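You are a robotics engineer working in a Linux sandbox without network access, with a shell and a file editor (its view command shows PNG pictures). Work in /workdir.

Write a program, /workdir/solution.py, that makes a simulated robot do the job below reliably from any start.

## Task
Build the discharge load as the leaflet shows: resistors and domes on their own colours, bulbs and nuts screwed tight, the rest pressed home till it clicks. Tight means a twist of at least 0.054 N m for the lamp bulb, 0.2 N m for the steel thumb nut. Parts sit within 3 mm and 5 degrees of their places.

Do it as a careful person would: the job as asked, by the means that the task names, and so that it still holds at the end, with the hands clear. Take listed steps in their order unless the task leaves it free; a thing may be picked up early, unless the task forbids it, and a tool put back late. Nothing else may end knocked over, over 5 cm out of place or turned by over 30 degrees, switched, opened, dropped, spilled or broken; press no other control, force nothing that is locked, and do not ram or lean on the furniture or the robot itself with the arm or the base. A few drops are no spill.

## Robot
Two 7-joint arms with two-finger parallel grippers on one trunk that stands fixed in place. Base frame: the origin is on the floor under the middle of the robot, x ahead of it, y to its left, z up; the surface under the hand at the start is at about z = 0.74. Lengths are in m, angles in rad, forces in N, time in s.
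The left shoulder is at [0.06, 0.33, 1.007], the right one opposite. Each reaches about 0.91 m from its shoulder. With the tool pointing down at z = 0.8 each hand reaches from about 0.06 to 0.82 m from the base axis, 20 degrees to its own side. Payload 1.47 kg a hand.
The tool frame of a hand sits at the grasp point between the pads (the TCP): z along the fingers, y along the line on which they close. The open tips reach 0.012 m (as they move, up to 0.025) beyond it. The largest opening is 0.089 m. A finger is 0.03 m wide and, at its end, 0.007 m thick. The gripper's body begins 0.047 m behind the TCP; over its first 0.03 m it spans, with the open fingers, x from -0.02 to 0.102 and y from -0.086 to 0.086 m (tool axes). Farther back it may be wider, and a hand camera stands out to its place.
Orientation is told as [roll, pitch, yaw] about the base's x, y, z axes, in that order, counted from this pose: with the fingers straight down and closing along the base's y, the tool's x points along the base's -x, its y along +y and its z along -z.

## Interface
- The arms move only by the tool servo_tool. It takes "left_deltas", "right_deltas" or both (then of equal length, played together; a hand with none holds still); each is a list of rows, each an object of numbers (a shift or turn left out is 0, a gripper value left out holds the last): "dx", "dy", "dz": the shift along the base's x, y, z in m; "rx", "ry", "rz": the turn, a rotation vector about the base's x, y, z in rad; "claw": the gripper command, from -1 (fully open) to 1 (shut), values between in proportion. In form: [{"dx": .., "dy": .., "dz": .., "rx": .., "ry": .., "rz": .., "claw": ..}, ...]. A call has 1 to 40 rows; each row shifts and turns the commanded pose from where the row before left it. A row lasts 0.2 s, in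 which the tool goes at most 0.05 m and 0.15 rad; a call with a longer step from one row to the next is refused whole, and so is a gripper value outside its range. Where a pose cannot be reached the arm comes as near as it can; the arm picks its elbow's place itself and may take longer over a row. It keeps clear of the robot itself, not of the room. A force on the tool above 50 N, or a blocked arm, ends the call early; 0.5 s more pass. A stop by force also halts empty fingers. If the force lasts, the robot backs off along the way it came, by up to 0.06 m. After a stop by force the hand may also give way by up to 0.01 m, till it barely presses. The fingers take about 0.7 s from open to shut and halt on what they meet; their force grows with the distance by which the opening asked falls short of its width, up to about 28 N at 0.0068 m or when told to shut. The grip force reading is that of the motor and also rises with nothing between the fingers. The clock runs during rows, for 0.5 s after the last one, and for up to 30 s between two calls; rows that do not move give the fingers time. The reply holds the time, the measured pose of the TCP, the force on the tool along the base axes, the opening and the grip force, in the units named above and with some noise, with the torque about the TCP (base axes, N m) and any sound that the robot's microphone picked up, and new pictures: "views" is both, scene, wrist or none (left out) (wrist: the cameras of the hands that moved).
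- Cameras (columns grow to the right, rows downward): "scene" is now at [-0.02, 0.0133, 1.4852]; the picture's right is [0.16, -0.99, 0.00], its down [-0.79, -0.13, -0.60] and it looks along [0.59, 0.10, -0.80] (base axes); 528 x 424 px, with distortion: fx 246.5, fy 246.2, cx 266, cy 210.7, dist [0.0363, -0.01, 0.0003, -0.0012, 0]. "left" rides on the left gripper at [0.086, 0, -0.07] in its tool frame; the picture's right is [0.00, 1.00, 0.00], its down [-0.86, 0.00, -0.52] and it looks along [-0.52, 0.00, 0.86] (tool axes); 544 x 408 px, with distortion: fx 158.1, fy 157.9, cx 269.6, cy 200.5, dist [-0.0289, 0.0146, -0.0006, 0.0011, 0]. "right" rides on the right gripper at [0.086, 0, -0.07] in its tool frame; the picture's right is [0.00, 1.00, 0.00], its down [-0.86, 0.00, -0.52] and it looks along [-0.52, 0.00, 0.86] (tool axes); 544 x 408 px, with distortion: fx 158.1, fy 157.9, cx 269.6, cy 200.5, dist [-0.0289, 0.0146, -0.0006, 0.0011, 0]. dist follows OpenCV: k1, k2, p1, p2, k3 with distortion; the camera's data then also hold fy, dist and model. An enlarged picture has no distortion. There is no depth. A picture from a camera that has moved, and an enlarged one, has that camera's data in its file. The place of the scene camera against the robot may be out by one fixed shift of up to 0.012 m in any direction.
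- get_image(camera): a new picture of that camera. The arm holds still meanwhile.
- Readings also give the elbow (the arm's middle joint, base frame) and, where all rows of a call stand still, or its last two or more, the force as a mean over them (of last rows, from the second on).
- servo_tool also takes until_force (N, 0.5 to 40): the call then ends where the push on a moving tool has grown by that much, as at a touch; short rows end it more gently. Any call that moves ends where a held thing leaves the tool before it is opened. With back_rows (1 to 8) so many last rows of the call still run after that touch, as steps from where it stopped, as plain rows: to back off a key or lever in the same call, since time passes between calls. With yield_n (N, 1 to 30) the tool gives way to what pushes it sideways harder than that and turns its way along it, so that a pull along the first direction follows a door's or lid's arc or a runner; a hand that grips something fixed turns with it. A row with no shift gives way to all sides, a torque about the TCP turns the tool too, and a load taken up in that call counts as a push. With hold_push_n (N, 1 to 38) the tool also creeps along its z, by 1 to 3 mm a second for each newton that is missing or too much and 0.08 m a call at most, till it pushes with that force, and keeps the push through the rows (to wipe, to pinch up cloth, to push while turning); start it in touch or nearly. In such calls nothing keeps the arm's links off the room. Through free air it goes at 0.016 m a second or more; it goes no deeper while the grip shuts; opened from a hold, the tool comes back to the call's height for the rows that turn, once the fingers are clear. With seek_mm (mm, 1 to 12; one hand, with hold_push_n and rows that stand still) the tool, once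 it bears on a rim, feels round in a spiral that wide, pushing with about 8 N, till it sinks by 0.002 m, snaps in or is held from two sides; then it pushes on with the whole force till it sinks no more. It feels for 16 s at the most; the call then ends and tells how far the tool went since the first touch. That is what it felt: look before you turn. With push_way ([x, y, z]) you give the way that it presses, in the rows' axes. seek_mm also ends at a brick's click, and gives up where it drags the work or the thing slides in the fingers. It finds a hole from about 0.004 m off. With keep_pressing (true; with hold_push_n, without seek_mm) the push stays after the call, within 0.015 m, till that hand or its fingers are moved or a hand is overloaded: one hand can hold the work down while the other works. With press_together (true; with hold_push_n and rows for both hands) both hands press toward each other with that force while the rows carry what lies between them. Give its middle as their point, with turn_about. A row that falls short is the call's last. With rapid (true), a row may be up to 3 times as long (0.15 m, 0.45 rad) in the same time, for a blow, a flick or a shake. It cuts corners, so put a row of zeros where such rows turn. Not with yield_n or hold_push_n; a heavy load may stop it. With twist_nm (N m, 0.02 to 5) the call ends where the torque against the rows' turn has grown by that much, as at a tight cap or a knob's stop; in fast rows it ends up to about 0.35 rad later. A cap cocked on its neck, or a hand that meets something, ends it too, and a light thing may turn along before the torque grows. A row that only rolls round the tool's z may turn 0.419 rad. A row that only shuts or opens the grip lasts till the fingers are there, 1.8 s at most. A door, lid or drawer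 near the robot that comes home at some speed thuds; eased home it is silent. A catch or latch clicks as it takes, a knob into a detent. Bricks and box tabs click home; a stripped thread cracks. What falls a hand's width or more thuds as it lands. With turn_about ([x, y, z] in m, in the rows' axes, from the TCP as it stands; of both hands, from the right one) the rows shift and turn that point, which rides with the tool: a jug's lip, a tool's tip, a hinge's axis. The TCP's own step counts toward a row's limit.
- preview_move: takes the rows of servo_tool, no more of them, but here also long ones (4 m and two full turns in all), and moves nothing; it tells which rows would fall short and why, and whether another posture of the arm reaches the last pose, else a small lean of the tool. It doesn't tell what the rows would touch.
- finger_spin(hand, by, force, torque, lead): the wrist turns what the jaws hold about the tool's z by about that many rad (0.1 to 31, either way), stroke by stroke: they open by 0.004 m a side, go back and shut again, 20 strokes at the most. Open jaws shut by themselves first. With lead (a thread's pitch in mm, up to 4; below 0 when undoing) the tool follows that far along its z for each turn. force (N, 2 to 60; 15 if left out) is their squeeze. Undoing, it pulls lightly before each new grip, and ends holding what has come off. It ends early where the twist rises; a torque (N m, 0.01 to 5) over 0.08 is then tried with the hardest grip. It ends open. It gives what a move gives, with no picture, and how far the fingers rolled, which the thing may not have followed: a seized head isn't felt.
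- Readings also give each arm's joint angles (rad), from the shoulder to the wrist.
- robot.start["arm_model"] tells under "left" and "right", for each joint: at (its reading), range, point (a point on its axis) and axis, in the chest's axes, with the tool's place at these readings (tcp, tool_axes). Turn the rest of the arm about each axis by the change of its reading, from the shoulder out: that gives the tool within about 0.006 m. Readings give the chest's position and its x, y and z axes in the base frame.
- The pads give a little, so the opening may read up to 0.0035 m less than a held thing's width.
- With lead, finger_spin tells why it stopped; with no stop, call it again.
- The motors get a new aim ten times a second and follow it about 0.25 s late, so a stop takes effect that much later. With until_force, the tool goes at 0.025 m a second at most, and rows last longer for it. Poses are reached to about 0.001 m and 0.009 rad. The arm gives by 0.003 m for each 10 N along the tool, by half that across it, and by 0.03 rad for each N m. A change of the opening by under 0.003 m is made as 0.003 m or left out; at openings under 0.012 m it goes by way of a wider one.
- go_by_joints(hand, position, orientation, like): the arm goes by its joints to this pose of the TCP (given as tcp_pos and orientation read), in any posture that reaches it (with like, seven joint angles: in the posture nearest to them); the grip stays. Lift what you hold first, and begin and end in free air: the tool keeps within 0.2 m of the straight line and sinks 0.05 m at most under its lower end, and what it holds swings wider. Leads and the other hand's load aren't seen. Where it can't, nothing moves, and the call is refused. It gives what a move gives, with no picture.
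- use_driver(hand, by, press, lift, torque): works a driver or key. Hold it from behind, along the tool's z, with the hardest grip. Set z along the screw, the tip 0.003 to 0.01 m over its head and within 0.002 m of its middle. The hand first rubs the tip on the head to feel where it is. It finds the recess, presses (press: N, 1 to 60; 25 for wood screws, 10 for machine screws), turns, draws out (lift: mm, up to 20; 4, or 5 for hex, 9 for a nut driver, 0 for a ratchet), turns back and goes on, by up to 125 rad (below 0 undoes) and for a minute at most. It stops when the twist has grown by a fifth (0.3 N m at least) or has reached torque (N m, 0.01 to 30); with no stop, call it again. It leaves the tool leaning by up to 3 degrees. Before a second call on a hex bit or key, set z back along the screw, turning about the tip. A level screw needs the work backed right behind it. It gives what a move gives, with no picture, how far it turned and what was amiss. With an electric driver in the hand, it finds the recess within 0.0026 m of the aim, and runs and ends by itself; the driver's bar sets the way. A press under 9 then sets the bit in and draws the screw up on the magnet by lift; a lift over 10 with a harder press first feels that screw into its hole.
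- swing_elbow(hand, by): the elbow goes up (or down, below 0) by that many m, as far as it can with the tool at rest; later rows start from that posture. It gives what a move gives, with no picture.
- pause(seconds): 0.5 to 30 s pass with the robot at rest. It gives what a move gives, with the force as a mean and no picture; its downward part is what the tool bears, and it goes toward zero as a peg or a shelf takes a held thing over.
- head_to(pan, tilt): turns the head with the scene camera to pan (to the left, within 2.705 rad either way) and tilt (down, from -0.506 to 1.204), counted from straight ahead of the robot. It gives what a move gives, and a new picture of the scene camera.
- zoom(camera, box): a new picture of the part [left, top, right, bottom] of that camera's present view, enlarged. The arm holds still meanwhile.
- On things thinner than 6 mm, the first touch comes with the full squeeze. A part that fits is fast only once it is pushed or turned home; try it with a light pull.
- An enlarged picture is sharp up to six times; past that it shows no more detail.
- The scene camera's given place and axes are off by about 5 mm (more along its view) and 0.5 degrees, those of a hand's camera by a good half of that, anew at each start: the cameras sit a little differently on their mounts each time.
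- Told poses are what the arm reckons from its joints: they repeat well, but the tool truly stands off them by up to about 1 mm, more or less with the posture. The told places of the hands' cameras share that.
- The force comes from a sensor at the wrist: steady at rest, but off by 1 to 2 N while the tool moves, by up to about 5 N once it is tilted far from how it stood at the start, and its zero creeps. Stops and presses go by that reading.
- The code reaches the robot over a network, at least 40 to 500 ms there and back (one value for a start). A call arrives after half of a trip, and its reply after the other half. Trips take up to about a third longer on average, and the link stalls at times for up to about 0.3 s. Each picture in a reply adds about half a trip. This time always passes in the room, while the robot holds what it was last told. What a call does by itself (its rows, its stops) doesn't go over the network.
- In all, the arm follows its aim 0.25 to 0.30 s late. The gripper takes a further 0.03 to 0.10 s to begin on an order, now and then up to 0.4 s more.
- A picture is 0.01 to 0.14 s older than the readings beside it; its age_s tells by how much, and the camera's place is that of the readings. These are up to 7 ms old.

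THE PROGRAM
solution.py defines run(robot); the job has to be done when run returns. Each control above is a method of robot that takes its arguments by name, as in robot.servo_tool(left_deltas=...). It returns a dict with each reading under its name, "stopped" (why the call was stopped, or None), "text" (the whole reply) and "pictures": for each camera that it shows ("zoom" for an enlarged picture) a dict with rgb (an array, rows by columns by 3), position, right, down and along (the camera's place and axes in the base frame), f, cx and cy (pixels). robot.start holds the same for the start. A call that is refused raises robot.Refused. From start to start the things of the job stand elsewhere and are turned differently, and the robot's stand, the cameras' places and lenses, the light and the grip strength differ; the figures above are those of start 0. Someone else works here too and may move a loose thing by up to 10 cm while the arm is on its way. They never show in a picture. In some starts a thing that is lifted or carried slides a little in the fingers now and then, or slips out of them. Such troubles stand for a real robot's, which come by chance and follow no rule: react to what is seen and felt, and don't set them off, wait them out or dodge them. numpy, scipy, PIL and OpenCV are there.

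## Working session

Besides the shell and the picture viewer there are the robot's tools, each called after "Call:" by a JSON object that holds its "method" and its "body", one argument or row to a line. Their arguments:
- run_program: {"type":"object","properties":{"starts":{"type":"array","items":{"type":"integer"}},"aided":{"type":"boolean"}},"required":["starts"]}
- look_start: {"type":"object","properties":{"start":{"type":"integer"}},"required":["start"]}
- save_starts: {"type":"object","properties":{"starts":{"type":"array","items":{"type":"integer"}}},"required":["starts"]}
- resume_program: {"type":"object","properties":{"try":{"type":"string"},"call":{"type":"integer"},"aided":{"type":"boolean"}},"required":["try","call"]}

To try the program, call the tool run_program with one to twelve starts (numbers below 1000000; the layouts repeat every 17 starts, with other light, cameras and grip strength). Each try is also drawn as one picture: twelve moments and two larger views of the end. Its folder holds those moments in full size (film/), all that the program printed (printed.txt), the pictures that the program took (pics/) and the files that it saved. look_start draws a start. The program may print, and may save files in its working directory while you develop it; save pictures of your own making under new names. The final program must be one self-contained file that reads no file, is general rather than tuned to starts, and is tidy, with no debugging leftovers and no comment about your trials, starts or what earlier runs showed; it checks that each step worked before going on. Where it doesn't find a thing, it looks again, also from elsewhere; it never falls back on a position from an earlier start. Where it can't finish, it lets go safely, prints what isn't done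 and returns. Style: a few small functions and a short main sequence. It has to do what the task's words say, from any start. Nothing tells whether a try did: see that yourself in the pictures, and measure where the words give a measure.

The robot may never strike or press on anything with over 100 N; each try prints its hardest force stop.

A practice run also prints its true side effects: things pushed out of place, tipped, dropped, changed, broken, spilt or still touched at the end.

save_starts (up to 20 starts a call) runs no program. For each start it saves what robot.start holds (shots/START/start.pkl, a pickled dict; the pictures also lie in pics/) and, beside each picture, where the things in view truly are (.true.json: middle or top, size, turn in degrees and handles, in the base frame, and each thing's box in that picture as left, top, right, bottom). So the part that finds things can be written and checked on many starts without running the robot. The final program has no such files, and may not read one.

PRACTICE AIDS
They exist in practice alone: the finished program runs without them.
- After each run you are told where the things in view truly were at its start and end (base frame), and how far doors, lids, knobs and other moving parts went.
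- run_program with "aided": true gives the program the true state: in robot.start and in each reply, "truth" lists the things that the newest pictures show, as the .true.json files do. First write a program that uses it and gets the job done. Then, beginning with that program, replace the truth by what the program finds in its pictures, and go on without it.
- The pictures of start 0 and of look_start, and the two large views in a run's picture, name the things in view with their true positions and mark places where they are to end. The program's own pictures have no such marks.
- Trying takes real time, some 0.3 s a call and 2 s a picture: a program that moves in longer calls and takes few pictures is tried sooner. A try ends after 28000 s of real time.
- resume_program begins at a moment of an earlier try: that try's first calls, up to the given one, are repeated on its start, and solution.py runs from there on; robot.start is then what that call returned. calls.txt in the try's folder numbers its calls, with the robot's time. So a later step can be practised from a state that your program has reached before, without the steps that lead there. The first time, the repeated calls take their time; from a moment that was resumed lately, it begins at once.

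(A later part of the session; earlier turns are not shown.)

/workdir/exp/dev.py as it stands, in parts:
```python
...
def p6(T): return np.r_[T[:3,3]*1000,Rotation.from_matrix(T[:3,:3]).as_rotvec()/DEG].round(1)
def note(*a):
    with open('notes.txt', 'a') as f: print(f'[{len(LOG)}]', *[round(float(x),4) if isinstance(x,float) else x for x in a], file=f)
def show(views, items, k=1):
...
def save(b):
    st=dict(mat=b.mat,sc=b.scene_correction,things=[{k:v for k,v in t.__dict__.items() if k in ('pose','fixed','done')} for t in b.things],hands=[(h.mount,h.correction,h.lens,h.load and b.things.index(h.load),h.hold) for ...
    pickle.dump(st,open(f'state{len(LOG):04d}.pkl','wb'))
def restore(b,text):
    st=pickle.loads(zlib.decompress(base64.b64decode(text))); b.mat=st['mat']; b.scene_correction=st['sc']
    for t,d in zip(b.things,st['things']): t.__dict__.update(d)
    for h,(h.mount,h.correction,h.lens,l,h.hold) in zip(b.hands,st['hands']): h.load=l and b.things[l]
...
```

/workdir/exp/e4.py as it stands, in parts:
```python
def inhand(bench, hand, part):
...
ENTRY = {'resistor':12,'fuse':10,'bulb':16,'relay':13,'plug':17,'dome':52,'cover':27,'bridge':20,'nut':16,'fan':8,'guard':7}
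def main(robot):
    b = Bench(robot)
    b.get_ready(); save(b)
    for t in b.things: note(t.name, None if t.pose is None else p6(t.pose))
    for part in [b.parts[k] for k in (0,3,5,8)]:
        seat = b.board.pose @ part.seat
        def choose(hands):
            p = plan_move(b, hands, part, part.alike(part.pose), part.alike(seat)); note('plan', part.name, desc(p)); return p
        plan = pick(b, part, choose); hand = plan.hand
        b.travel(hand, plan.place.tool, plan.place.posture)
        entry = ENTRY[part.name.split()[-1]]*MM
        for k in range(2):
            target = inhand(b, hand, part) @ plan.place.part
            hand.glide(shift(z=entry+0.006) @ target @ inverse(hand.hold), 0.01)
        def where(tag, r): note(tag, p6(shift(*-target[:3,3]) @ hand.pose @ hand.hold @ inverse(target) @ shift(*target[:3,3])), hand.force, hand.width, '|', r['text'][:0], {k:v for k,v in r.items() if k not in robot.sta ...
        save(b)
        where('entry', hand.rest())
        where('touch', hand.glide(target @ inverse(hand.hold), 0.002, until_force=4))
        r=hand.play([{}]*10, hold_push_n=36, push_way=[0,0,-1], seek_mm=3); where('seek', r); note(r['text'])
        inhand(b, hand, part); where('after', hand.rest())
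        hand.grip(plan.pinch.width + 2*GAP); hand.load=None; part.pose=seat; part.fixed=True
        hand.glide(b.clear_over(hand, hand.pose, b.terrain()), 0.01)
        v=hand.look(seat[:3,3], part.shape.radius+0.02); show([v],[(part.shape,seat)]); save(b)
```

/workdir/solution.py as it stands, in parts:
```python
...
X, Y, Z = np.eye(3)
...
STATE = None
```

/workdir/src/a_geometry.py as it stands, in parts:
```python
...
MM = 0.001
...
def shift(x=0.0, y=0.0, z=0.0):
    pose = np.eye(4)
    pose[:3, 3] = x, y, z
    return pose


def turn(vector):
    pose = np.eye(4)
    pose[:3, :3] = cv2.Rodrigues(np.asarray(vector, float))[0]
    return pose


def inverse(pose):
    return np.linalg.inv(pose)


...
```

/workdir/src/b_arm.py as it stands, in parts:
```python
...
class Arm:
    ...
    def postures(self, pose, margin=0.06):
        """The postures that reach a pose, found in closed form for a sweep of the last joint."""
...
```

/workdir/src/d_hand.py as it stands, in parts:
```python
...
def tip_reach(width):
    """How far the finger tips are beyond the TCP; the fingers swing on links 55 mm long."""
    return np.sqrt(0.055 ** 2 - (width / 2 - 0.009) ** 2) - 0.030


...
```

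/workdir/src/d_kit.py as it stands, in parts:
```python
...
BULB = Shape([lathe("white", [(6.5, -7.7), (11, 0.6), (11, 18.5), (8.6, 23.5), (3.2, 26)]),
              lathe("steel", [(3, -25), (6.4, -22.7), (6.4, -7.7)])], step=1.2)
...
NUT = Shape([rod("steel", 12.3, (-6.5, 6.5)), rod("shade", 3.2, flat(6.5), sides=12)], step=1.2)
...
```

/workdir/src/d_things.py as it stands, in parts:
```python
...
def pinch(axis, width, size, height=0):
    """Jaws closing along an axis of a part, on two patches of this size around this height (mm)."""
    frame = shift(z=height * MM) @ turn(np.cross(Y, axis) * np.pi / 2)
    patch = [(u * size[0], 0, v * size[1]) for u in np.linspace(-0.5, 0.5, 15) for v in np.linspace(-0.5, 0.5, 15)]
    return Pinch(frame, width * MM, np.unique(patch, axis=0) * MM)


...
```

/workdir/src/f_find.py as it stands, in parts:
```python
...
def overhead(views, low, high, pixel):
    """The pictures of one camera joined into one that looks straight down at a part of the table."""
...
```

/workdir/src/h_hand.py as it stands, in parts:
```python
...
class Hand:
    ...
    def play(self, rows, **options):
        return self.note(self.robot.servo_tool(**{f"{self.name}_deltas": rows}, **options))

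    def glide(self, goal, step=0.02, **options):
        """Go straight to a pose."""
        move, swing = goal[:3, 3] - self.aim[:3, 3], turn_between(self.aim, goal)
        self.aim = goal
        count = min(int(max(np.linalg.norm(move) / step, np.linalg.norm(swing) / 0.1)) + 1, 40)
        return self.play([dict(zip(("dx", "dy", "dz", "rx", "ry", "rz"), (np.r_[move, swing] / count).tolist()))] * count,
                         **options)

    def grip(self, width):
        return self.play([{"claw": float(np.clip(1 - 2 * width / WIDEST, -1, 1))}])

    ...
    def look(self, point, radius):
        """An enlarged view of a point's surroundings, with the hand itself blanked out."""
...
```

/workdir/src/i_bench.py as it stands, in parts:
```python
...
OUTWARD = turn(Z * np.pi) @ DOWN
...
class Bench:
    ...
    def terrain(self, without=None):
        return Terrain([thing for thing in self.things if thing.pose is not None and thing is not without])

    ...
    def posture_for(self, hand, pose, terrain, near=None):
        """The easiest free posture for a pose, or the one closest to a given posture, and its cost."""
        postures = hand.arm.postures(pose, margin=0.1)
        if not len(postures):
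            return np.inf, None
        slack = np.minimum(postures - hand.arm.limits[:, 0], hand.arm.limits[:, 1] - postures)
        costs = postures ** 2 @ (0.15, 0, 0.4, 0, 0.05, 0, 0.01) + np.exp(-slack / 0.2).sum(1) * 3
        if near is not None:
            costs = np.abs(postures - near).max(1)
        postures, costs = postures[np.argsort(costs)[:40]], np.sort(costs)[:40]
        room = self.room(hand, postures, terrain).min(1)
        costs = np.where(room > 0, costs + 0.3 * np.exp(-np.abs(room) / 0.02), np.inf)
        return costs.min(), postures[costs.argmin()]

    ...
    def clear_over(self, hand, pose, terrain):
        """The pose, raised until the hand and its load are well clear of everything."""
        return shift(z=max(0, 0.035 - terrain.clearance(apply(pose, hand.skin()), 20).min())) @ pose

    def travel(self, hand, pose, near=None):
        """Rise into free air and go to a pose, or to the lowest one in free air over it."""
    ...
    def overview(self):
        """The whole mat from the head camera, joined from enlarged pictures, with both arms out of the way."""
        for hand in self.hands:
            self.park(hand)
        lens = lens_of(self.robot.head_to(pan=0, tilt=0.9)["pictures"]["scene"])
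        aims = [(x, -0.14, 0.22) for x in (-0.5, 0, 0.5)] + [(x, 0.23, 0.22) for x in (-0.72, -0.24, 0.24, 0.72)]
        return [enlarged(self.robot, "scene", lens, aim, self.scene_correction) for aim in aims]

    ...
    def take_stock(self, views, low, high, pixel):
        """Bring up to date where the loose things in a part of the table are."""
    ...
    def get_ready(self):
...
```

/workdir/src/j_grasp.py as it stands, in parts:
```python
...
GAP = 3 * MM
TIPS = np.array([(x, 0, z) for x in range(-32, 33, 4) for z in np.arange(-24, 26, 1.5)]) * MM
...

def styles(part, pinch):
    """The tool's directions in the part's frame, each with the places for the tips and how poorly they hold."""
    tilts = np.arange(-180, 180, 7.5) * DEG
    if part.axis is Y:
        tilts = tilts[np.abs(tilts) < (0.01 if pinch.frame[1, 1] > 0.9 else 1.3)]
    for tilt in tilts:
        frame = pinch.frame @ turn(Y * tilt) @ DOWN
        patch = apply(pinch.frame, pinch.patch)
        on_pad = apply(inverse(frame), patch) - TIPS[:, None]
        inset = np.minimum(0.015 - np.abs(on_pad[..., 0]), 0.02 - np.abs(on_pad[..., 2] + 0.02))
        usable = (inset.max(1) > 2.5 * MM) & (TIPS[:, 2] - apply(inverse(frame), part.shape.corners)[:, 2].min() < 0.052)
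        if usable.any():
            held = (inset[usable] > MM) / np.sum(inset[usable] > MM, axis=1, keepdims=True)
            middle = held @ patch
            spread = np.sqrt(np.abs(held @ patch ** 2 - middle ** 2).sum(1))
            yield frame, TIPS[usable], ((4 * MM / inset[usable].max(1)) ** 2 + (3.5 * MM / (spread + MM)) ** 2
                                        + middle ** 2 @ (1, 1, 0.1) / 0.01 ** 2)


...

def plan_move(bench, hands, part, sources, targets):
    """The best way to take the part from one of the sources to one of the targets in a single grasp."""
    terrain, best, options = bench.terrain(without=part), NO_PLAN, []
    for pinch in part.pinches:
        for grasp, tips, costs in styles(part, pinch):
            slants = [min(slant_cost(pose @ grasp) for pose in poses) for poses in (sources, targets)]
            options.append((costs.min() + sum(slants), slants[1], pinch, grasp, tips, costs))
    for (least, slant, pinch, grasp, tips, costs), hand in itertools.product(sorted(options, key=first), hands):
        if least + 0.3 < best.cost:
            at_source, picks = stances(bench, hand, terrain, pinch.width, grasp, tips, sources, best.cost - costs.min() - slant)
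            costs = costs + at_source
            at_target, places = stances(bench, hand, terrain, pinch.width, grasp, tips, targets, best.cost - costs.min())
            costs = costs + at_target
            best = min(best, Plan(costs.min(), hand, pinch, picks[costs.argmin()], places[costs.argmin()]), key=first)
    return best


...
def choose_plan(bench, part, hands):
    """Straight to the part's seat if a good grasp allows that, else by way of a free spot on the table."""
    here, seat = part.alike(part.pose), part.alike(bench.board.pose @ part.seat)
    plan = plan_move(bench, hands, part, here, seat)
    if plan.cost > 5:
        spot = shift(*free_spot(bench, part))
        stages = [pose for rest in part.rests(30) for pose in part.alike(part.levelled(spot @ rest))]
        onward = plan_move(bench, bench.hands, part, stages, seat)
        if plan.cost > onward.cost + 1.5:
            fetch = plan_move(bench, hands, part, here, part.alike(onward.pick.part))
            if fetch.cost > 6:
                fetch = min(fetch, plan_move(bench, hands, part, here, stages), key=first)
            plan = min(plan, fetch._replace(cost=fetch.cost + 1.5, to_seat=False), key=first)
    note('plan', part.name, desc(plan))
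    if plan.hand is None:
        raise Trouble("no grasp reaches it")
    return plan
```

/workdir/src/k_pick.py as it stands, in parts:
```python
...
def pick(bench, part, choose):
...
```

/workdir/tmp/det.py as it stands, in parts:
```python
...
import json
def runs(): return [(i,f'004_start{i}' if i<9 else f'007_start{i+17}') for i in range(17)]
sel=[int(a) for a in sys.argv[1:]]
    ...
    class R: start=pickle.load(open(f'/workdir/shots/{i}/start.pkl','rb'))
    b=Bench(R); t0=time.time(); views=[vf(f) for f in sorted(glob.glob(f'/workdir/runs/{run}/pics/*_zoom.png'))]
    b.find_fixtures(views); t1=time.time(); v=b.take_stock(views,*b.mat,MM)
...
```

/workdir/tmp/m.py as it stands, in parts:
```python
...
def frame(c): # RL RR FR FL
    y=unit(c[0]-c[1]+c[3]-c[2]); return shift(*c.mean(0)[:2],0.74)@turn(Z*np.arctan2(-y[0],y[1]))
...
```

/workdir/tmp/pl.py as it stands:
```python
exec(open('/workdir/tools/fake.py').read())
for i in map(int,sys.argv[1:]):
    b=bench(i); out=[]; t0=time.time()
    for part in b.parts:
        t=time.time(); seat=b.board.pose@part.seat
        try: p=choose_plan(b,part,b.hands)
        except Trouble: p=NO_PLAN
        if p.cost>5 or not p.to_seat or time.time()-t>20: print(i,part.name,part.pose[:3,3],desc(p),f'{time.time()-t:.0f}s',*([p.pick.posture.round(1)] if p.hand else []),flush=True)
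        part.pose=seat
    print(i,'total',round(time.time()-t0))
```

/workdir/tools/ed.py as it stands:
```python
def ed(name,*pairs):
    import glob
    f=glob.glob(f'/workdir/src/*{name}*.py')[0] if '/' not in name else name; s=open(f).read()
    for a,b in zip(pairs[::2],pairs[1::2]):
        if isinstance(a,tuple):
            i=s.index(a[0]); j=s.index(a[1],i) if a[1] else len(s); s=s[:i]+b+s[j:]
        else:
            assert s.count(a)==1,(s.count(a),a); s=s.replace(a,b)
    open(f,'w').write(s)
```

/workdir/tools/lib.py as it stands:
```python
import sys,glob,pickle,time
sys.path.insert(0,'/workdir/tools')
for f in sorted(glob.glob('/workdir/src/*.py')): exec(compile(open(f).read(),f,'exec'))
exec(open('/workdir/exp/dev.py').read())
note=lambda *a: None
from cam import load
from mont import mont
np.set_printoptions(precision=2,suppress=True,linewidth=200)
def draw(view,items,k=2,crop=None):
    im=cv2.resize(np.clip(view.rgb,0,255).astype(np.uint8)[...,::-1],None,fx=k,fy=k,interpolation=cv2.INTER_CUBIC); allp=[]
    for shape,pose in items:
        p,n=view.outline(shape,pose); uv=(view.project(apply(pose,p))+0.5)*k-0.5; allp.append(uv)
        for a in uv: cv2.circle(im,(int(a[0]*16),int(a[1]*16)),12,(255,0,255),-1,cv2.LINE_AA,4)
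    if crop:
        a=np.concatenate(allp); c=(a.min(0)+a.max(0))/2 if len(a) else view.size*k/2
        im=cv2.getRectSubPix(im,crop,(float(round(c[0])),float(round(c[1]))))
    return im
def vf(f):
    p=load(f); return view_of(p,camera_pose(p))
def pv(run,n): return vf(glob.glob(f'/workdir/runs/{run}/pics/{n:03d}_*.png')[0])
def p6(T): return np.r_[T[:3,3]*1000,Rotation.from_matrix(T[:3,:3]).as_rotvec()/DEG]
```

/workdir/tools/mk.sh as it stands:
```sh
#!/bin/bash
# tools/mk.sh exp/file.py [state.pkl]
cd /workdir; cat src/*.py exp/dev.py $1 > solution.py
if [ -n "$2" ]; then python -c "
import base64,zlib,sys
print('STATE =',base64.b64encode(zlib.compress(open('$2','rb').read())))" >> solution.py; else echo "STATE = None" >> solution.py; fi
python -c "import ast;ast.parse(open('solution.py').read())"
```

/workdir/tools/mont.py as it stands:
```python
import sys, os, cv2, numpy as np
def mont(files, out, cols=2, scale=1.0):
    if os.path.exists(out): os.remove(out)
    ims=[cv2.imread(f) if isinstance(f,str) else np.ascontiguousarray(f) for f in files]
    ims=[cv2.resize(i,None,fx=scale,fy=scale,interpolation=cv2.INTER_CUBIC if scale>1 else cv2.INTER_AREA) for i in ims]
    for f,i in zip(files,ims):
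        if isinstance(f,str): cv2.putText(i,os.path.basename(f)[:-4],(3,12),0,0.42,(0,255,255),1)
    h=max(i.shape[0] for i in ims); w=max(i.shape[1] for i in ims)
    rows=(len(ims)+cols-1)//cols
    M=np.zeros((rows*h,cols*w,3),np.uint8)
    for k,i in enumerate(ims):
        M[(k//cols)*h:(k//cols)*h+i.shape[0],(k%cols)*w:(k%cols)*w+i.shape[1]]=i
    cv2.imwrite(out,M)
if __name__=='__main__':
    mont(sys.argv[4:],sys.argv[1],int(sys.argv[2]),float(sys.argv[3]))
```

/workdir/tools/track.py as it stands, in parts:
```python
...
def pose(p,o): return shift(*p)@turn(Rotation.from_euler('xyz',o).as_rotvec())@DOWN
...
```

```bash
cd /workdir; python - <<'E'
import sys; sys.path.insert(0,'/workdir/tools')
from ed import ed
ed('grasp','def styles(part, pinch):','def styles(part, pinch, axial):','''    if part.axis is Y:
        tilts = tilts[np.abs(tilts) < (0.01 if pinch.frame[1, 1] > 0.9 else 1.3)]''','''    if part.axis is Y or axial:
        tilts = tilts[np.abs(tilts) < (0.01 if pinch.frame[1, 1] > 0.9 else 1.3)]''','''        if usable.any():''','''        usable &= (TIPS[:, 0] == 0) | (not axial)
        if usable.any():''','def plan_move(bench, hands, part, sources, targets):','def plan_move(bench, hands, part, sources, targets, axial=False):','in styles(part, pinch):','in styles(part, pinch, axial):',
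'part, here, seat)','part, here, seat, part.shape is NUT)','part, stages, seat)','part, stages, seat, part.shape is NUT)')
ed('bench','''np.exp(-slack / 0.2).sum(1) * 3
''','''np.exp(-slack / 0.2).sum(1) * 3
        costs += np.exp((0.7 - postures[:, 3]) / 0.25)
''')
ed('/workdir/exp/e4.py',('def main',None),'''def main(robot):
    b = Bench(robot)
    if STATE: restore(b, STATE)
    else: b.get_ready(); save(b)
    for t in b.things[:8]: note(t.name, None if t.pose is None else p6(t.pose))
    for part in [b.parts[k] for k in (3,7,8,10,12,13,14,16,17,4)]:
      for tries in range(3):
        if part.fixed: break
        seat = b.board.pose @ part.seat
        if part.pose is None: b.take_stock(b.overview(), *b.mat, MM)
        try: plan = pick(b, part, lambda hands: choose_plan(b, part, hands)); hand = plan.hand
        except Trouble as e:
            note('TROUBLE', e)
            for h in b.hands: h.load=None
            continue
        b.travel(hand, plan.place.tool, plan.place.posture)
        target = plan.place.part
        def where(tag, r): note(tag, p6(shift(*-target[:3,3]) @ hand.pose @ hand.hold @ inverse(target) @ shift(*target[:3,3])), hand.force, hand.torque, hand.width, '|', {k:v for k,v in r.items() if k not in robot.start and k!='pictures' and 'allow' not in k and 'stopped' not in k and 'mean' not in k})
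        if plan.to_seat:
            entry = ENTRY[part.name.split()[-1]]*MM
            for k in range(2):
                target = inhand(b, hand, part) @ plan.place.part
                hand.glide(shift(z=entry+0.006) @ target @ inverse(hand.hold), 0.01)
            save(b)
        where('touch', hand.glide(shift(z=-0.002) @ target @ inverse(hand.hold), 0.002, until_force=4))
        if not part.thread and plan.to_seat:
            r=hand.play([{}]*10, hold_push_n=36, push_way=[0,0,-1], seek_mm=3); where('seek', r)
            inhand(b, hand, part)
        hand.grip(plan.pinch.width + 2*GAP); hand.load=None; part.pose=hand.pose @ hand.hold; part.fixed=plan.to_seat
        hand.glide(b.clear_over(hand, hand.pose, b.terrain()), 0.01)
        v=hand.look(target[:3,3], part.shape.radius+0.02); show([v],[(part.shape,part.pose)]); save(b)
        if part.thread and plan.to_seat:
            w = plan.pinch.width
            z = part.pose[2,3] + (0.002 if part.shape is BULB else -0.004) + tip_reach(w)
            tool = shift(*target[:2,3], z) @ turn(Z*np.arctan2(*(target[:3,3]-hand.arm.shoulder)[1::-1])) @ OUTWARD
            hand.grip(w+0.016); b.travel(hand, tool); hand.glide(tool, 0.005, until_force=5); hand.hold = inverse(hand.pose) @ part.pose
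            for k in range(8):
                r = hand.note(robot.finger_spin(hand=hand.name, by=31, force=15, torque=part.thread.torque, lead=part.thread.pitch)); where('spin', r)
                if r['stopped']: break
            hand.glide(b.clear_over(hand, hand.pose, b.terrain()), 0.01); part.pose=seat
            v=hand.look(target[:3,3], part.shape.radius+0.02); show([v],[(part.shape,part.pose)]); save(b)
    b.overview()
''')
E
tools/mk.sh exp/e4.py
```

```text
(no output)
```

Call:
{"method": "run_program", "body": {
  "starts": [17]
}}

```text
start 17: the program ran to its end; ended at 1058 s after 419 calls; force stops 0; side effects: none; picture: runs/009_start17/film.png
truly, at the start (base frame, m): fan bridge middle [0.705, 0.384, 0.761], turned -73.0 degrees; green power resistor middle [0.469, 0.224, 0.749], turned 99.0 degrees; brown power resistor middle [0.422, 0.37, 0.749], turned 23.0 degrees; blue power resistor middle [0.431, 0.445, 0.749], turned 170.0 degrees; cooling fan middle [0.539, 0.605, 0.752], turned -41.0 degrees; fan guard middle [0.678, 0.549, 0.748], turned 71.0 degrees; cartridge fuse middle [0.46, 0.029, 0.747], turned -170.0 degrees; lamp bulb middle [0.406, -0.041, 0.751], turned -87.0 degrees; red lamp dome middle [0.709, -0.192, 0.758], turned -90.0 degrees; link plug middle [0.329, -0.008, 0.746], turned -34.0 degrees; steel thumb nut middle [0.746, -0.063, 0.746], turned -144.0 degrees; cartridge fuse middle [0.488, -0.06, 0.747], turned 38.0 degrees; lamp bulb middle [0.891, -0.185, 0.751], turned -157.0 degrees; green lamp dome middle [0.452, -0.313, 0.758], turned -88.0 degrees; link plug middle [0.424, -0.138, 0.746], turned 75.0 degrees; steel thumb nut middle [0.623, -0.36, 0.746], turned -1.0 degrees
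truly, at the end (base frame, m): fan bridge middle [0.705, 0.384, 0.761], turned -73.0 degrees; green power resistor middle [0.469, 0.224, 0.749], turned 99.0 degrees; brown power resistor middle [0.422, 0.37, 0.749], turned 23.0 degrees; blue power resistor middle [0.431, 0.445, 0.749], turned 170.0 degrees; cooling fan middle [0.6, 0.216, 0.774], turned -3.0 degrees; fan guard middle [0.605, 0.216, 0.792], turned 24.0 degrees; cartridge fuse middle [0.46, 0.029, 0.747], turned -170.0 degrees; lamp bulb middle [0.647, 0.095, 0.794], turned 95.0 degrees; red lamp dome middle [0.749, 0.275, 0.758], turned -26.0 degrees; link plug middle [0.329, -0.008, 0.746], turned -34.0 degrees; cartridge fuse middle [0.488, -0.06, 0.747], turned 38.0 degrees; lamp bulb middle [0.647, 0.039, 0.794], turned -108.0 degrees; green lamp dome middle [0.452, -0.313, 0.758], turned -88.0 degrees; link plug middle [0.591, -0.013, 0.783], turned 90.0 degrees; steel thumb nut middle [0.623, -0.36, 0.746], turned -1.0 degrees; plug-in relay middle [0.647, -0.021, 0.786], turned -90.0 degrees
```

```bash
cd /workdir; cut -c1-330 runs/009_start17/notes.txt | grep -v -E "crossing|changed by as much|\] plan" | head -150; ls runs/009_start17 | tr '\n' ' '
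```

```text
[17] board seen [604.3 135.6 740.6  -0.1   0.3  -0.2] 0.6587
[21] board seen [603.7 139.2 739.7  -0.1   0.2  -0.2] 0.697
[24] board seen [601.7 139.9 739.9  -0.1  -0.1  -0.1] 0.6149
[27] board seen [599.2 137.9 738.6   0.    0.2  -0.2] 0.683
[31] board seen [599.2 135.8 739.5   0.2   0.3  -0.2] 0.6191
[31] aligned [601.9 136.9 738.5   0.    0.1  -0.3] [ 2.8 -1.9  0.4 -0.1 -0.1  0.1] 0.221
[37] board seen [602.5 138.1 737.7  -0.4   0.3   0. ] 0.6054
[41] board seen [603.4 136.4 737.2  -0.4  -0.2  -0.1] 0.6868
[44] board seen [601.9 136.  737.8   0.1  -0.4   0.1] 0.6865
[47] board seen [603.6 137.3 738.5   0.4  -0.1   0. ] 0.6593
[51] board seen [604.2 136.5 738.5   0.3   0.3   0.2] 0.6616
[51] aligned [602.8 136.5 741.    0.1   0.1  -0.2] [ 0.7 -0.6 -3.9 -0.4 -0.3  0.2] 0.2455
[53] board seen [591.7 143.9 746.8   0.2   0.2   0.1] 0.582
[53] aligned [602.8 136.5 741.    0.1   0.1  -0.2] [ 1.6 -3.9 10.6  0.1  0.3  0.1] 0.1084
[61] board [602.8 136.5 741.    0.1   0.1  -0.2]
[61] leaflet [830.1  99.5 790.    0.    0.    2. ]
[61] large rack [ 563. -186.  740.    0.    0.   -4.]
[61] small rack [565.3 419.6 740.    0.3   0.1  -0.2]
[61] green resistor [470.4 224.1 749.    0.    0.    8. ]
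[61] brown resistor [423.7 370.8 749.    0.6   1.  113. ]
[61] blue resistor [434.6 446.6 749.    0.    0.   80. ]
[61] bulb [407.8 -41.5 751.  -70.8  68.3  70.8]
[75] refined bulb [405.  -42.3 751.2 -71.6  68.3  71.5] [0.78 0.76]
[78] at grasp [-0.4 -0.2  0.1 -0.1 -0.1 -0. ] [ 0.103  0.757  0.204  2.265 -1.361 -0.75   0.124] [ 0.0833  0.7858  0.2207  2.2682 -1.3379 -0.7461  0.0757]
[80] width 0.0219 0.022
[86] inhand [ 0.3 -0.7  0.2  0.3  1.6 -0.3] [0.658] board [-0.6  0.6 -2.   0.1 -0.2 -0. ] 0.6432
[89] inhand [ 0.3 -0.1 -0.1 -0.2  0.1  0.1] [0.5683] board [-0.7  0.4 -2.2  0.1 -0.1 -0.1] 0.6056
[91] touch [ 0.4  1.  12.8 -0.  -0.3 -0.1] [-2.2 -0.8 -1.2] [ 0.02 -0.25  0.2 ] 0.0219 | {}
[101] stopped: finger_spin the twist at the wrist rose to the torque asked for
[101] spin [   0.2    0.2    5.7    0.1    0.1 -116.6] [ 0.  -0.1  0.1] [ 0.01  0.   -0.01] 0.0324 | {'fingers rolled': 17.942, 'strokes': 8}
[118] refined relay [ 626.7 -117.8  763.    85.3   33.9   34.5] [0.34 0.68 0.68 0.41 0.69 0.35 0.31 0.68 0.21 0.41 0.34 0.79 0.79 0.42 0.79 0.37 0.76 0.79 0.2  0.42]
[121] at grasp [-0.1 -0.1  0.5  0.2 -0.1 -0. ] [0.065 0.962 0.173 1.173 0.309 1.318 0.867] [0.1433 0.9479 0.0599 1.1971 0.4006 1.3155 0.8257]
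[123] width 0.0279 0.0277
[126] inhand [-0.8 -0.1  1.6 -0.4 -1.9  0.2] [0.8024] board [ 0.1 -0.3 -0.2  0.  -0.1 -0. ] 0.6914
[129] inhand [-0.2 -0.3  0.3 -0.1 -0.   0. ] [0.8191] board [ 0.3 -0.2  0.1 -0.  -0.1  0. ] 0.6918
[131] touch [ 0.1  0.6  6.5  0.2  0.  -0.1] [ 0.   0.9 -0.3] [-0.01 -0.06 -0.04] 0.0279 | {}
[132] stopped: servo_tool stopped in row 10 (right hand): it sank and bears again, or is held from two sides; the commanded pose is now the measured one
[132] seek [ 0.1  0.6 -2.5  9.   0.  -0.5] [-0.6  0.8  1.3] [ 0.04 -0.14 -0.07] 0.0279 | {'the right tool went since the first touch': [-0.0002, -0.0034, -0.0108]}
[134] inhand [ 1.4  0.2 -1.6  0.4 -4.8 -0.1] [0.8179] board [-0.  -0.  -0.1  0.  -0.1 -0. ] 0.6785
[150] refined link plug [ 424.1 -138.2  746.9   10.9   90.5  -12.1] [0.65 0.61 0.6  0.63 0.62 0.26 0.68 0.66 0.28 0.25]
[153] at grasp [ 0.1  0.7  0.4  0.1 -0.2  0.1] [0.105 0.623 0.202 1.817 0.22  1.309 0.445] [0.1889 0.6294 0.1154 1.8382 0.2687 1.2799 0.4057]
[155] width 0.0321 0.0316
[158] REFUSED go_by_joints it found no way there; nothing moved
[163] inhand [ 0.3  0.  -1.4  0.4  1.5 -0.4] [0.8976] board [-0.2  0.2  0.3  0.   0.   0. ] 0.7564
[166] inhand [ 0.2 -0.1 -0.2 -0.   0.1  0. ] [0.8965] board [0.  0.3 0.2 0.  0.  0. ] 0.7676
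[168] touch [-0.  -0.  12.5 -0.2 -0.4 -0. ] [-0.2  0.8 -0.7] [-0.07 -0.16 -0.09] 0.0321 | {}
[169] stopped: servo_tool stopped in row 10 (right hand): it sank and bears again, or is held from two sides; the commanded pose is now the measured one
[169] seek [  1.6   0.2  -0.9   0.3 -10.9  -0.3] [ 0.2  1.  -0.5] [-0.15 -0.06 -0.06] 0.0321 | {'the right tool went since the first touch': [-0.0019, 0.0003, -0.0176], 'heard': 'snap'}
[171] inhand [-0.1  0.1 -2.4  0.3 -6.9 -0.3] [0.9238] board [-0.   0.3  0.3 -0.   0.1 -0. ] 0.7196
[189] refined red dome [ 709.1 -190.5  760.4  -59.6   78.3   83. ] [0.67 0.68 0.66 0.67 0.62 0.61 0.62 0.7  0.7  0.71]
[192] at grasp [-0.7 -0.1 -0.3 -0.   0.1  0.2] [ 0.431  1.094 -0.12   0.948 -0.347  1.292 -1.082] [ 0.3953  1.0875 -0.0571  0.9578 -0.4074  1.294  -1.0643]
[194] width 0.0369 0.0363
[200] inhand [-0.6 -0.3  0.2  0.  -0.3  0.1] [0.7567] board [-0.8  0.   0.2 -0.   0.   0.1] 0.6417
[203] inhand [-0.3 -0.2  0.4  0.  -0.5  0.1] [0.7495] board [-0.7  0.1  0.2 -0.   0.   0.1] 0.6191
[205] touch [ 0.8  0.6 52.8 -0.2  0.1  0. ] [0.  0.5 0.2] [ 0.   -0.1  -0.07] 0.0369 | {}
[206] seek [-1.7  4.7 52.3  0.4 -0.9  0.4] [-1.  -1.4  7.9] [ 0.   -0.16 -0.08] 0.0369 | {'the right tool went since the first touch': [-0.0019, 0.0038, -0.0003]}
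[208] inhand [ 0.3  0.3 -0.1 -0.  -0.  -0.1] [0.7763] board [-0.7  0.1  0.3  0.   0.   0.1] 0.6083
[226] refined fuse cover [ 745.3 -303.4  756.8   -0.1    0.5   60.3] [0.9  0.86]
[229] at grasp [ 0.5  0.4  0.4  0.2  0.2 -0.2] [-0.105  0.881  0.119  1.328  0.187  0.829 -1.21 ] [-0.0605  0.9006  0.0568  1.3321  0.25    0.8067 -1.2443]
[231] width 0.0672 0.066
[236] inhand [-0.1 -0.   0.9 -0.3 -0.3 -0.2] [0.9231] board [-0.  -0.  -0.1  0.  -0.  -0. ] 0.6506
[239] inhand [-0.1  0.2 -0.2 -0.1  0.  -0.2] [0.9127] board [-0.  -0.1 -0.   0.  -0.1  0. ] 0.6673
[241] touch [ 0.   0.2  0.5 -0.   0.   0.1] [-0.9  0.   2.8] [-0.07  0.06 -0.01] 0.0669 | {}
[242] stopped: servo_tool stopped in row 10 (right hand): it sank and bears again, or is held from two sides; the commanded pose is now the measured one
[242] seek [ 0.2  0.3 -2.   0.3 -1.4 -0.2] [-0.2  1.2  0.5] [-0.25 -0.16 -0.05] 0.0672 | {'the right tool went since the first touch': [-0.0005, -0.0002, -0.0025], 'heard': 'snap'}
[244] inhand [-0.1 -0.1 -1.5 -0.7 -2.2 -0.1] [0.8859] board [-0.1  0.2  0.4 -0.  -0.1 -0. ] 0.7081
[248] TROUBLE no grasp reaches it
[248] TROUBLE no grasp reaches it
[248] TROUBLE no grasp reaches it
[248] TROUBLE no grasp reaches it
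[248] TROUBLE no grasp reaches it
[248] TROUBLE no grasp reaches it
[262] refined fan [538.4 605.4 751.1  -0.   -0.1  48.8] [0.69 0.65 0.65 0.46 0.65 0.43 0.64 0.55 0.3  0.46]
[265] at grasp [ 0.8  0.  -0.2 -0.1  0.1  0.2] [-0.466  0.552 -0.059  1.899  0.056  0.691 -1.281] [-0.4216  0.5651 -0.1081  1.9016  0.0931  0.6774 -1.3043]
[267] width 0.06 0.06
[272] inhand [-0.6 -0.1  0.1 -0.  -0.2  0.5] [0.5842] board [-1.1  1.2 -2.2 -0.2 -0.   0. ] 0.6545
[275] inhand [-0.  -0.1  0.2 -0.1  0.  -0. ] [0.6] board [-1.   1.  -2.2 -0.2 -0.   0. ] 0.6424
[277] touch [ 0.3 -0.1 -2.8 -0.3 -0.1  0.2] [ 0.1  0.2 -0.6] [-0.02 -0.01 -0.01] 0.06 | {}
[278] seek [ -1.8  -1.4 -49.8  -0.   -0.4  -1.3] [-0.6 -1.6  8.9] [0.2  0.11 0.02] 0.06 | {'the left tool went since the first touch': [-0.003, -0.0014, -0.0003]}
[280] inhand [ 0.4  0.5 -0.8  0.5  1.8  0.7] [0.3856] board [-1.1  0.8 -2.6 -0.2 -0.1  0. ] 0.6345
[298] refined fan guard [677.3 549.4 746.4  -0.1   0.4   7.4] [0.88 0.85]
[303] refined fan guard [677.4 549.4 746.5  -0.2  -0.4   1.1] [0.89 0.85]
[308] refined fan guard [677.4 549.4 746.5  -0.7  -0.1   7.3] [0.87 0.83]
[313] refined fan guard [677.4 549.4 746.6   0.3  -0.2   1.1] [0.9  0.86]
[316] at grasp [ 0.2  0.2 -0.3  0.2 -0.  -0.1] [-0.229  0.894 -0.161  1.316  0.145  0.941  0.129] [-0.2851  0.8796 -0.0782  1.3461  0.0704  0.9139  0.1657]
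[318] width 0.0585 0.059
[323] inhand [-2.7 -0.3  0.6 -0.8 -3.2 -0.1] [0.4042] board [-0.8  1.  -2.2 -0.2 -0.   0. ] 0.6264
[326] inhand [-1.4  0.2  1.1  0.4 -0.8  0. ] [0.439] board [-0.9  1.  -2.3 -0.2 -0.   0. ] 0.6321
[328] touch [-0.  -0.2 -2.7  0.1  0.2  0. ] [-0.3  0.   0. ] [ 0.01 -0.05  0.  ] 0.0585 | {}
[329] seek [ -0.4  -4.3 -48.6  -0.3  -0.2  -1.1] [ 1.  -0.9  7.4] [-0.25  0.08  0.06] 0.0585 | {'the left tool went since the first touch': [-0.0018, -0.0041, -0.0002]}
[331] inhand [-0.6 -0.   0.7  0.6 -0.3  0.1] [0.4516] board [-0.9  1.1 -2.5 -0.2 -0.1  0. ] 0.6319
[349] refined bulb [ 890.1 -184.9  752.   -17.    87.9   17.3] [0.78 0.75]
[352] at grasp [-0.6 -0.4 -0.2 -0.2  0.  -0. ] [ 0.241  1.388 -0.227  0.654  0.642  0.501  2.559] [ 0.2008  1.3691 -0.099   0.7084  0.4881  0.4407  2.5957]
[354] width 0.0219 0.022
[356] REFUSED go_by_joints it found no way there; nothing moved
[358] REFUSED go_by_joints it found no way there; nothing moved
[362] touch [ 0.3  0.6  1.2 -0.1  0.3  0.1] [-0.7  0.8  0.6] [-0.11 -0.09  0.08] 0.0219 | {}
[380] refined bulb [351.6  99.3 750.5  68.8  70.  -69. ] [0.82 0.76]
[383] at grasp [-0.1  0.3 -1.1 -0.1 -0.1 -0.1] [ 0.253  0.735  0.248  2.344 -1.15  -0.735  0.002] [ 0.2882  0.7673  0.2142  2.3286 -1.1321 -0.7621 -0.0143]
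[385] width 0.0216 0.022
[391] inhand [ 0.6  0.5 -1.4 -0.2  0.7  0.2] [0.7268] board [-0.1  0.6  0.   0.  -0.   0. ] 0.556
[394] inhand [ 0.4 -0.3 -0.3  0.2 -0.3 -0.1] [0.7081] board [ 0.3 -0.2  0.6 -0.  -0.1  0. ] 0.4942
[396] touch [ 0.6 -0.5 12.1  0.1 -0.1 -0.2] [-0.5  0.6 -0.1] [-0.09 -0.02 -0.03] 0.0216 | {}
[406] stopped: finger_spin the twist at the wrist rose to the torque asked for
[406] spin [  -1.    -0.5    4.1    0.1   -0.3 -112.9] [-0.2  0.7  0.3] [-0.09 -0.03  0.01] 0.0324 | {'fingers rolled': 17.767, 'strokes': 8}
[419] real time 801.3069 in calls 616.9811
calls.txt film film.png log.pkl notes.txt pics printed.txt solution.py state0061.pkl state0090.pkl state0095.pkl state0104.pkl state0130.pkl state0138.pkl state0167.pkl state0175.pkl state0204.pkl state0212.pkl state0240.pkl state0248.pkl state0276.pkl state0284.pkl state0327.pkl state0335.pkl state0366.pkl state0395.pkl state0400.pkl state0409.pkl v0075.jpg v0086.jpg v0089.jpg v0095.jpg v0104.jpg v0118.jpg v0126.jpg v0129.jpg v0134.jpg v0138.jpg v0150.jpg v0163.jpg v0166.jpg v0171.jpg v0175.jpg v0189.jpg v0200.jpg v0203.jpg v0208.jpg v0212.jpg v0226.jpg v0236.jpg v0239.jpg v0244.jpg v0248.jpg v0262.jpg v0272.jpg v0275.jpg v0280.jpg v0284.jpg v0298.jpg v0303.jpg v0308.jpg v0313.jpg v0323.jpg v0326.jpg v0331.jpg v0335.jpg v0349.jpg v0366.jpg v0380.jpg v0391.jpg v0394.jpg v0400.jpg v0409.jpg 
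```

```bash
cd /workdir
python tools/mont.py tmp/a.png 4 0.9 runs/009_start17/v0{129,134,138,166,171,203,208,104,239,244,275,326}.jpg
```

```text
(no output)
```

View /workdir/tmp/a.png

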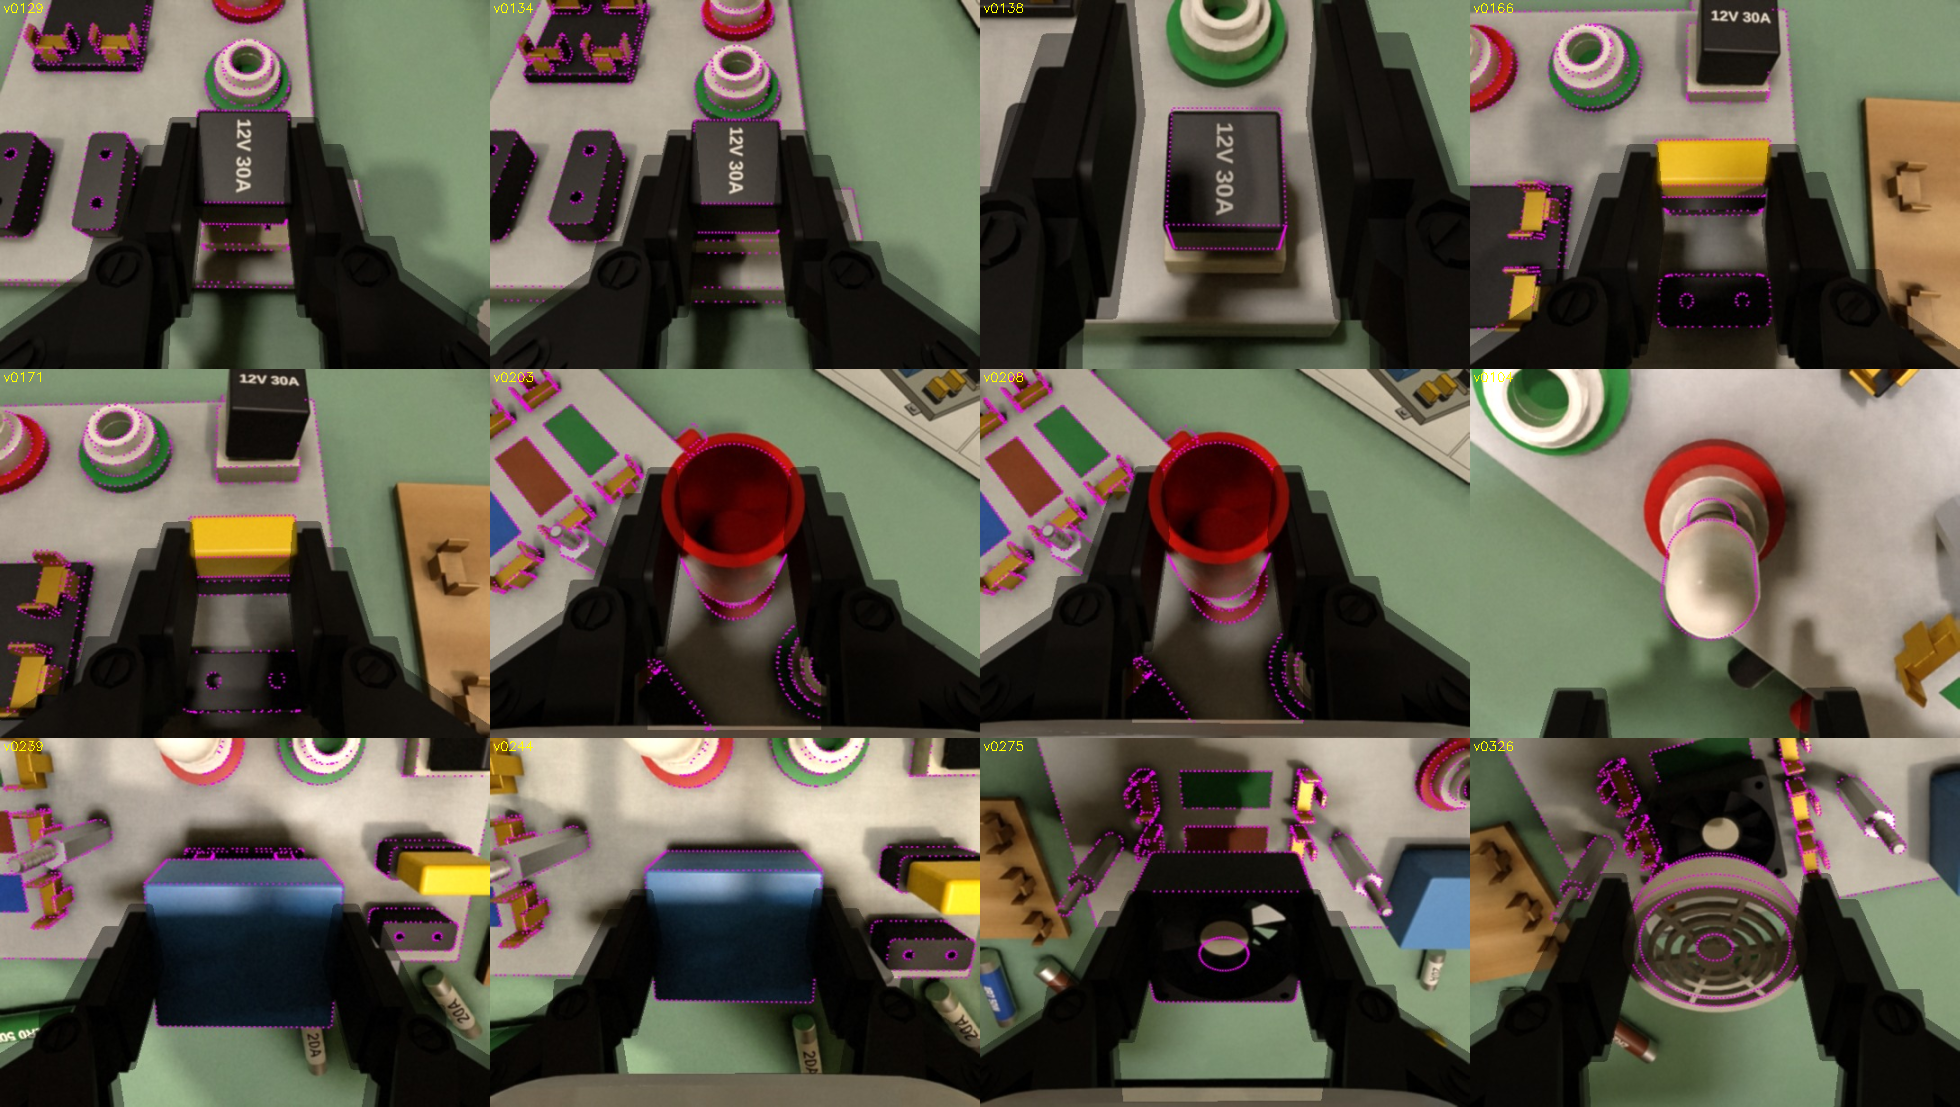

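```bash
cd /workdir; export OMP_NUM_THREADS=1; sed -i 's/if p.cost>5 or not p.to_seat or time.time()-t>20/if p.cost>6/' tmp/pl.py; (timeout 575 python tmp/pl.py 6 7 8 9 10 11 & timeout 575 python tmp/pl.py 12 13 14 15 16; wait) 2>&1 | sort -n -s
```

```text
6 link plug [ 0.88 -0.4   0.75] NONE 13s
6 total 99
7 bulb [ 0.66 -0.32  0.75] STAGE 8.4 r w22 tilt -17/-7 hold [29. -0. 19.] 34s [ 0.   0.6 -0.   2.  -0.3  0.3 -1.4]
12 link plug [ 0.56 -0.31  0.75] NONE 18s
12 total 90
13 total 90
14 bulb [ 0.9  -0.28  0.75] NONE 22s
14 bulb [ 0.6  -0.39  0.76] STAGE 8.4 r w22 tilt -7/-7 hold [25.  0. 18.] 32s [-0.1  0.6 -0.   1.8  0.   0.9  0. ]
14 fuse [ 0.89 -0.23  0.75] NONE 46s
14 total 156
15 bulb [ 0.56 -0.21  0.75] NONE 41s
15 link plug [ 0.84 -0.32  0.75] STAGE 6.8 r w32 tilt -37/-37 hold [14. -0. 21.] 15s [ 0.3  1.4 -0.4  0.5 -0.3  1.  -1.7]
15 red dome [ 0.91 -0.26  0.76] STAGE 8.2 r w36 tilt 37/23 hold [-4.  0. 24.] 11s [ 0.1  1.4 -0.   0.7 -0.   0.4  1.1]
15 total 126
16 total 75
```

```bash
cd /workdir; export OMP_NUM_THREADS=1; (timeout 560 python tmp/pl.py 8 9 7 & timeout 560 python tmp/pl.py 10 11; wait) 2>&1 | sort -n -s
cat > tmp/crop.py <<'E'
exec(open('/workdir/tools/fake.py').read())
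ims=[]
for i,x,y in [(1,.52,-.36),(2,.62,-.27),(3,.55,.21),(4,.66,-.17),(5,.6,-.12),(7,.66,-.32),(12,.56,-.31),(14,.6,-.39),(15,.56,-.21),(13,.56,-.28),(2,.9,-.31),(6,.88,-.4),(14,.895,-.255),(15,.88,-.29),(16,.9,.34)]:
    run=f'004_start{i}' if i<9 else f'007_start{i+17}'
    views=[vf(f) for f in sorted(glob.glob(f'/workdir/runs/{run}/pics/*_zoom.png'))]
    c=np.array([x+0.02,y]); v=overhead(views,c-0.085,c+0.085,0.0005)
    im=np.ascontiguousarray(np.clip(v.rgb,0,255).astype(np.uint8)[...,::-1]); cv2.putText(im,str(i),(5,20),0,0.7,(0,255,255),2); ims.append(im)
mont(ims,'/workdir/tmp/a.png',5,1)
E
python tmp/crop.py
```

```text
7 bulb [ 0.66 -0.32  0.75] STAGE 8.4 r w22 tilt -17/-7 hold [29. -0. 19.] 26s [ 0.   0.6 -0.   2.  -0.3  0.3 -1.4]
7 total 69
8 total 99
9 total 90
10 total 99
11 total 63
```

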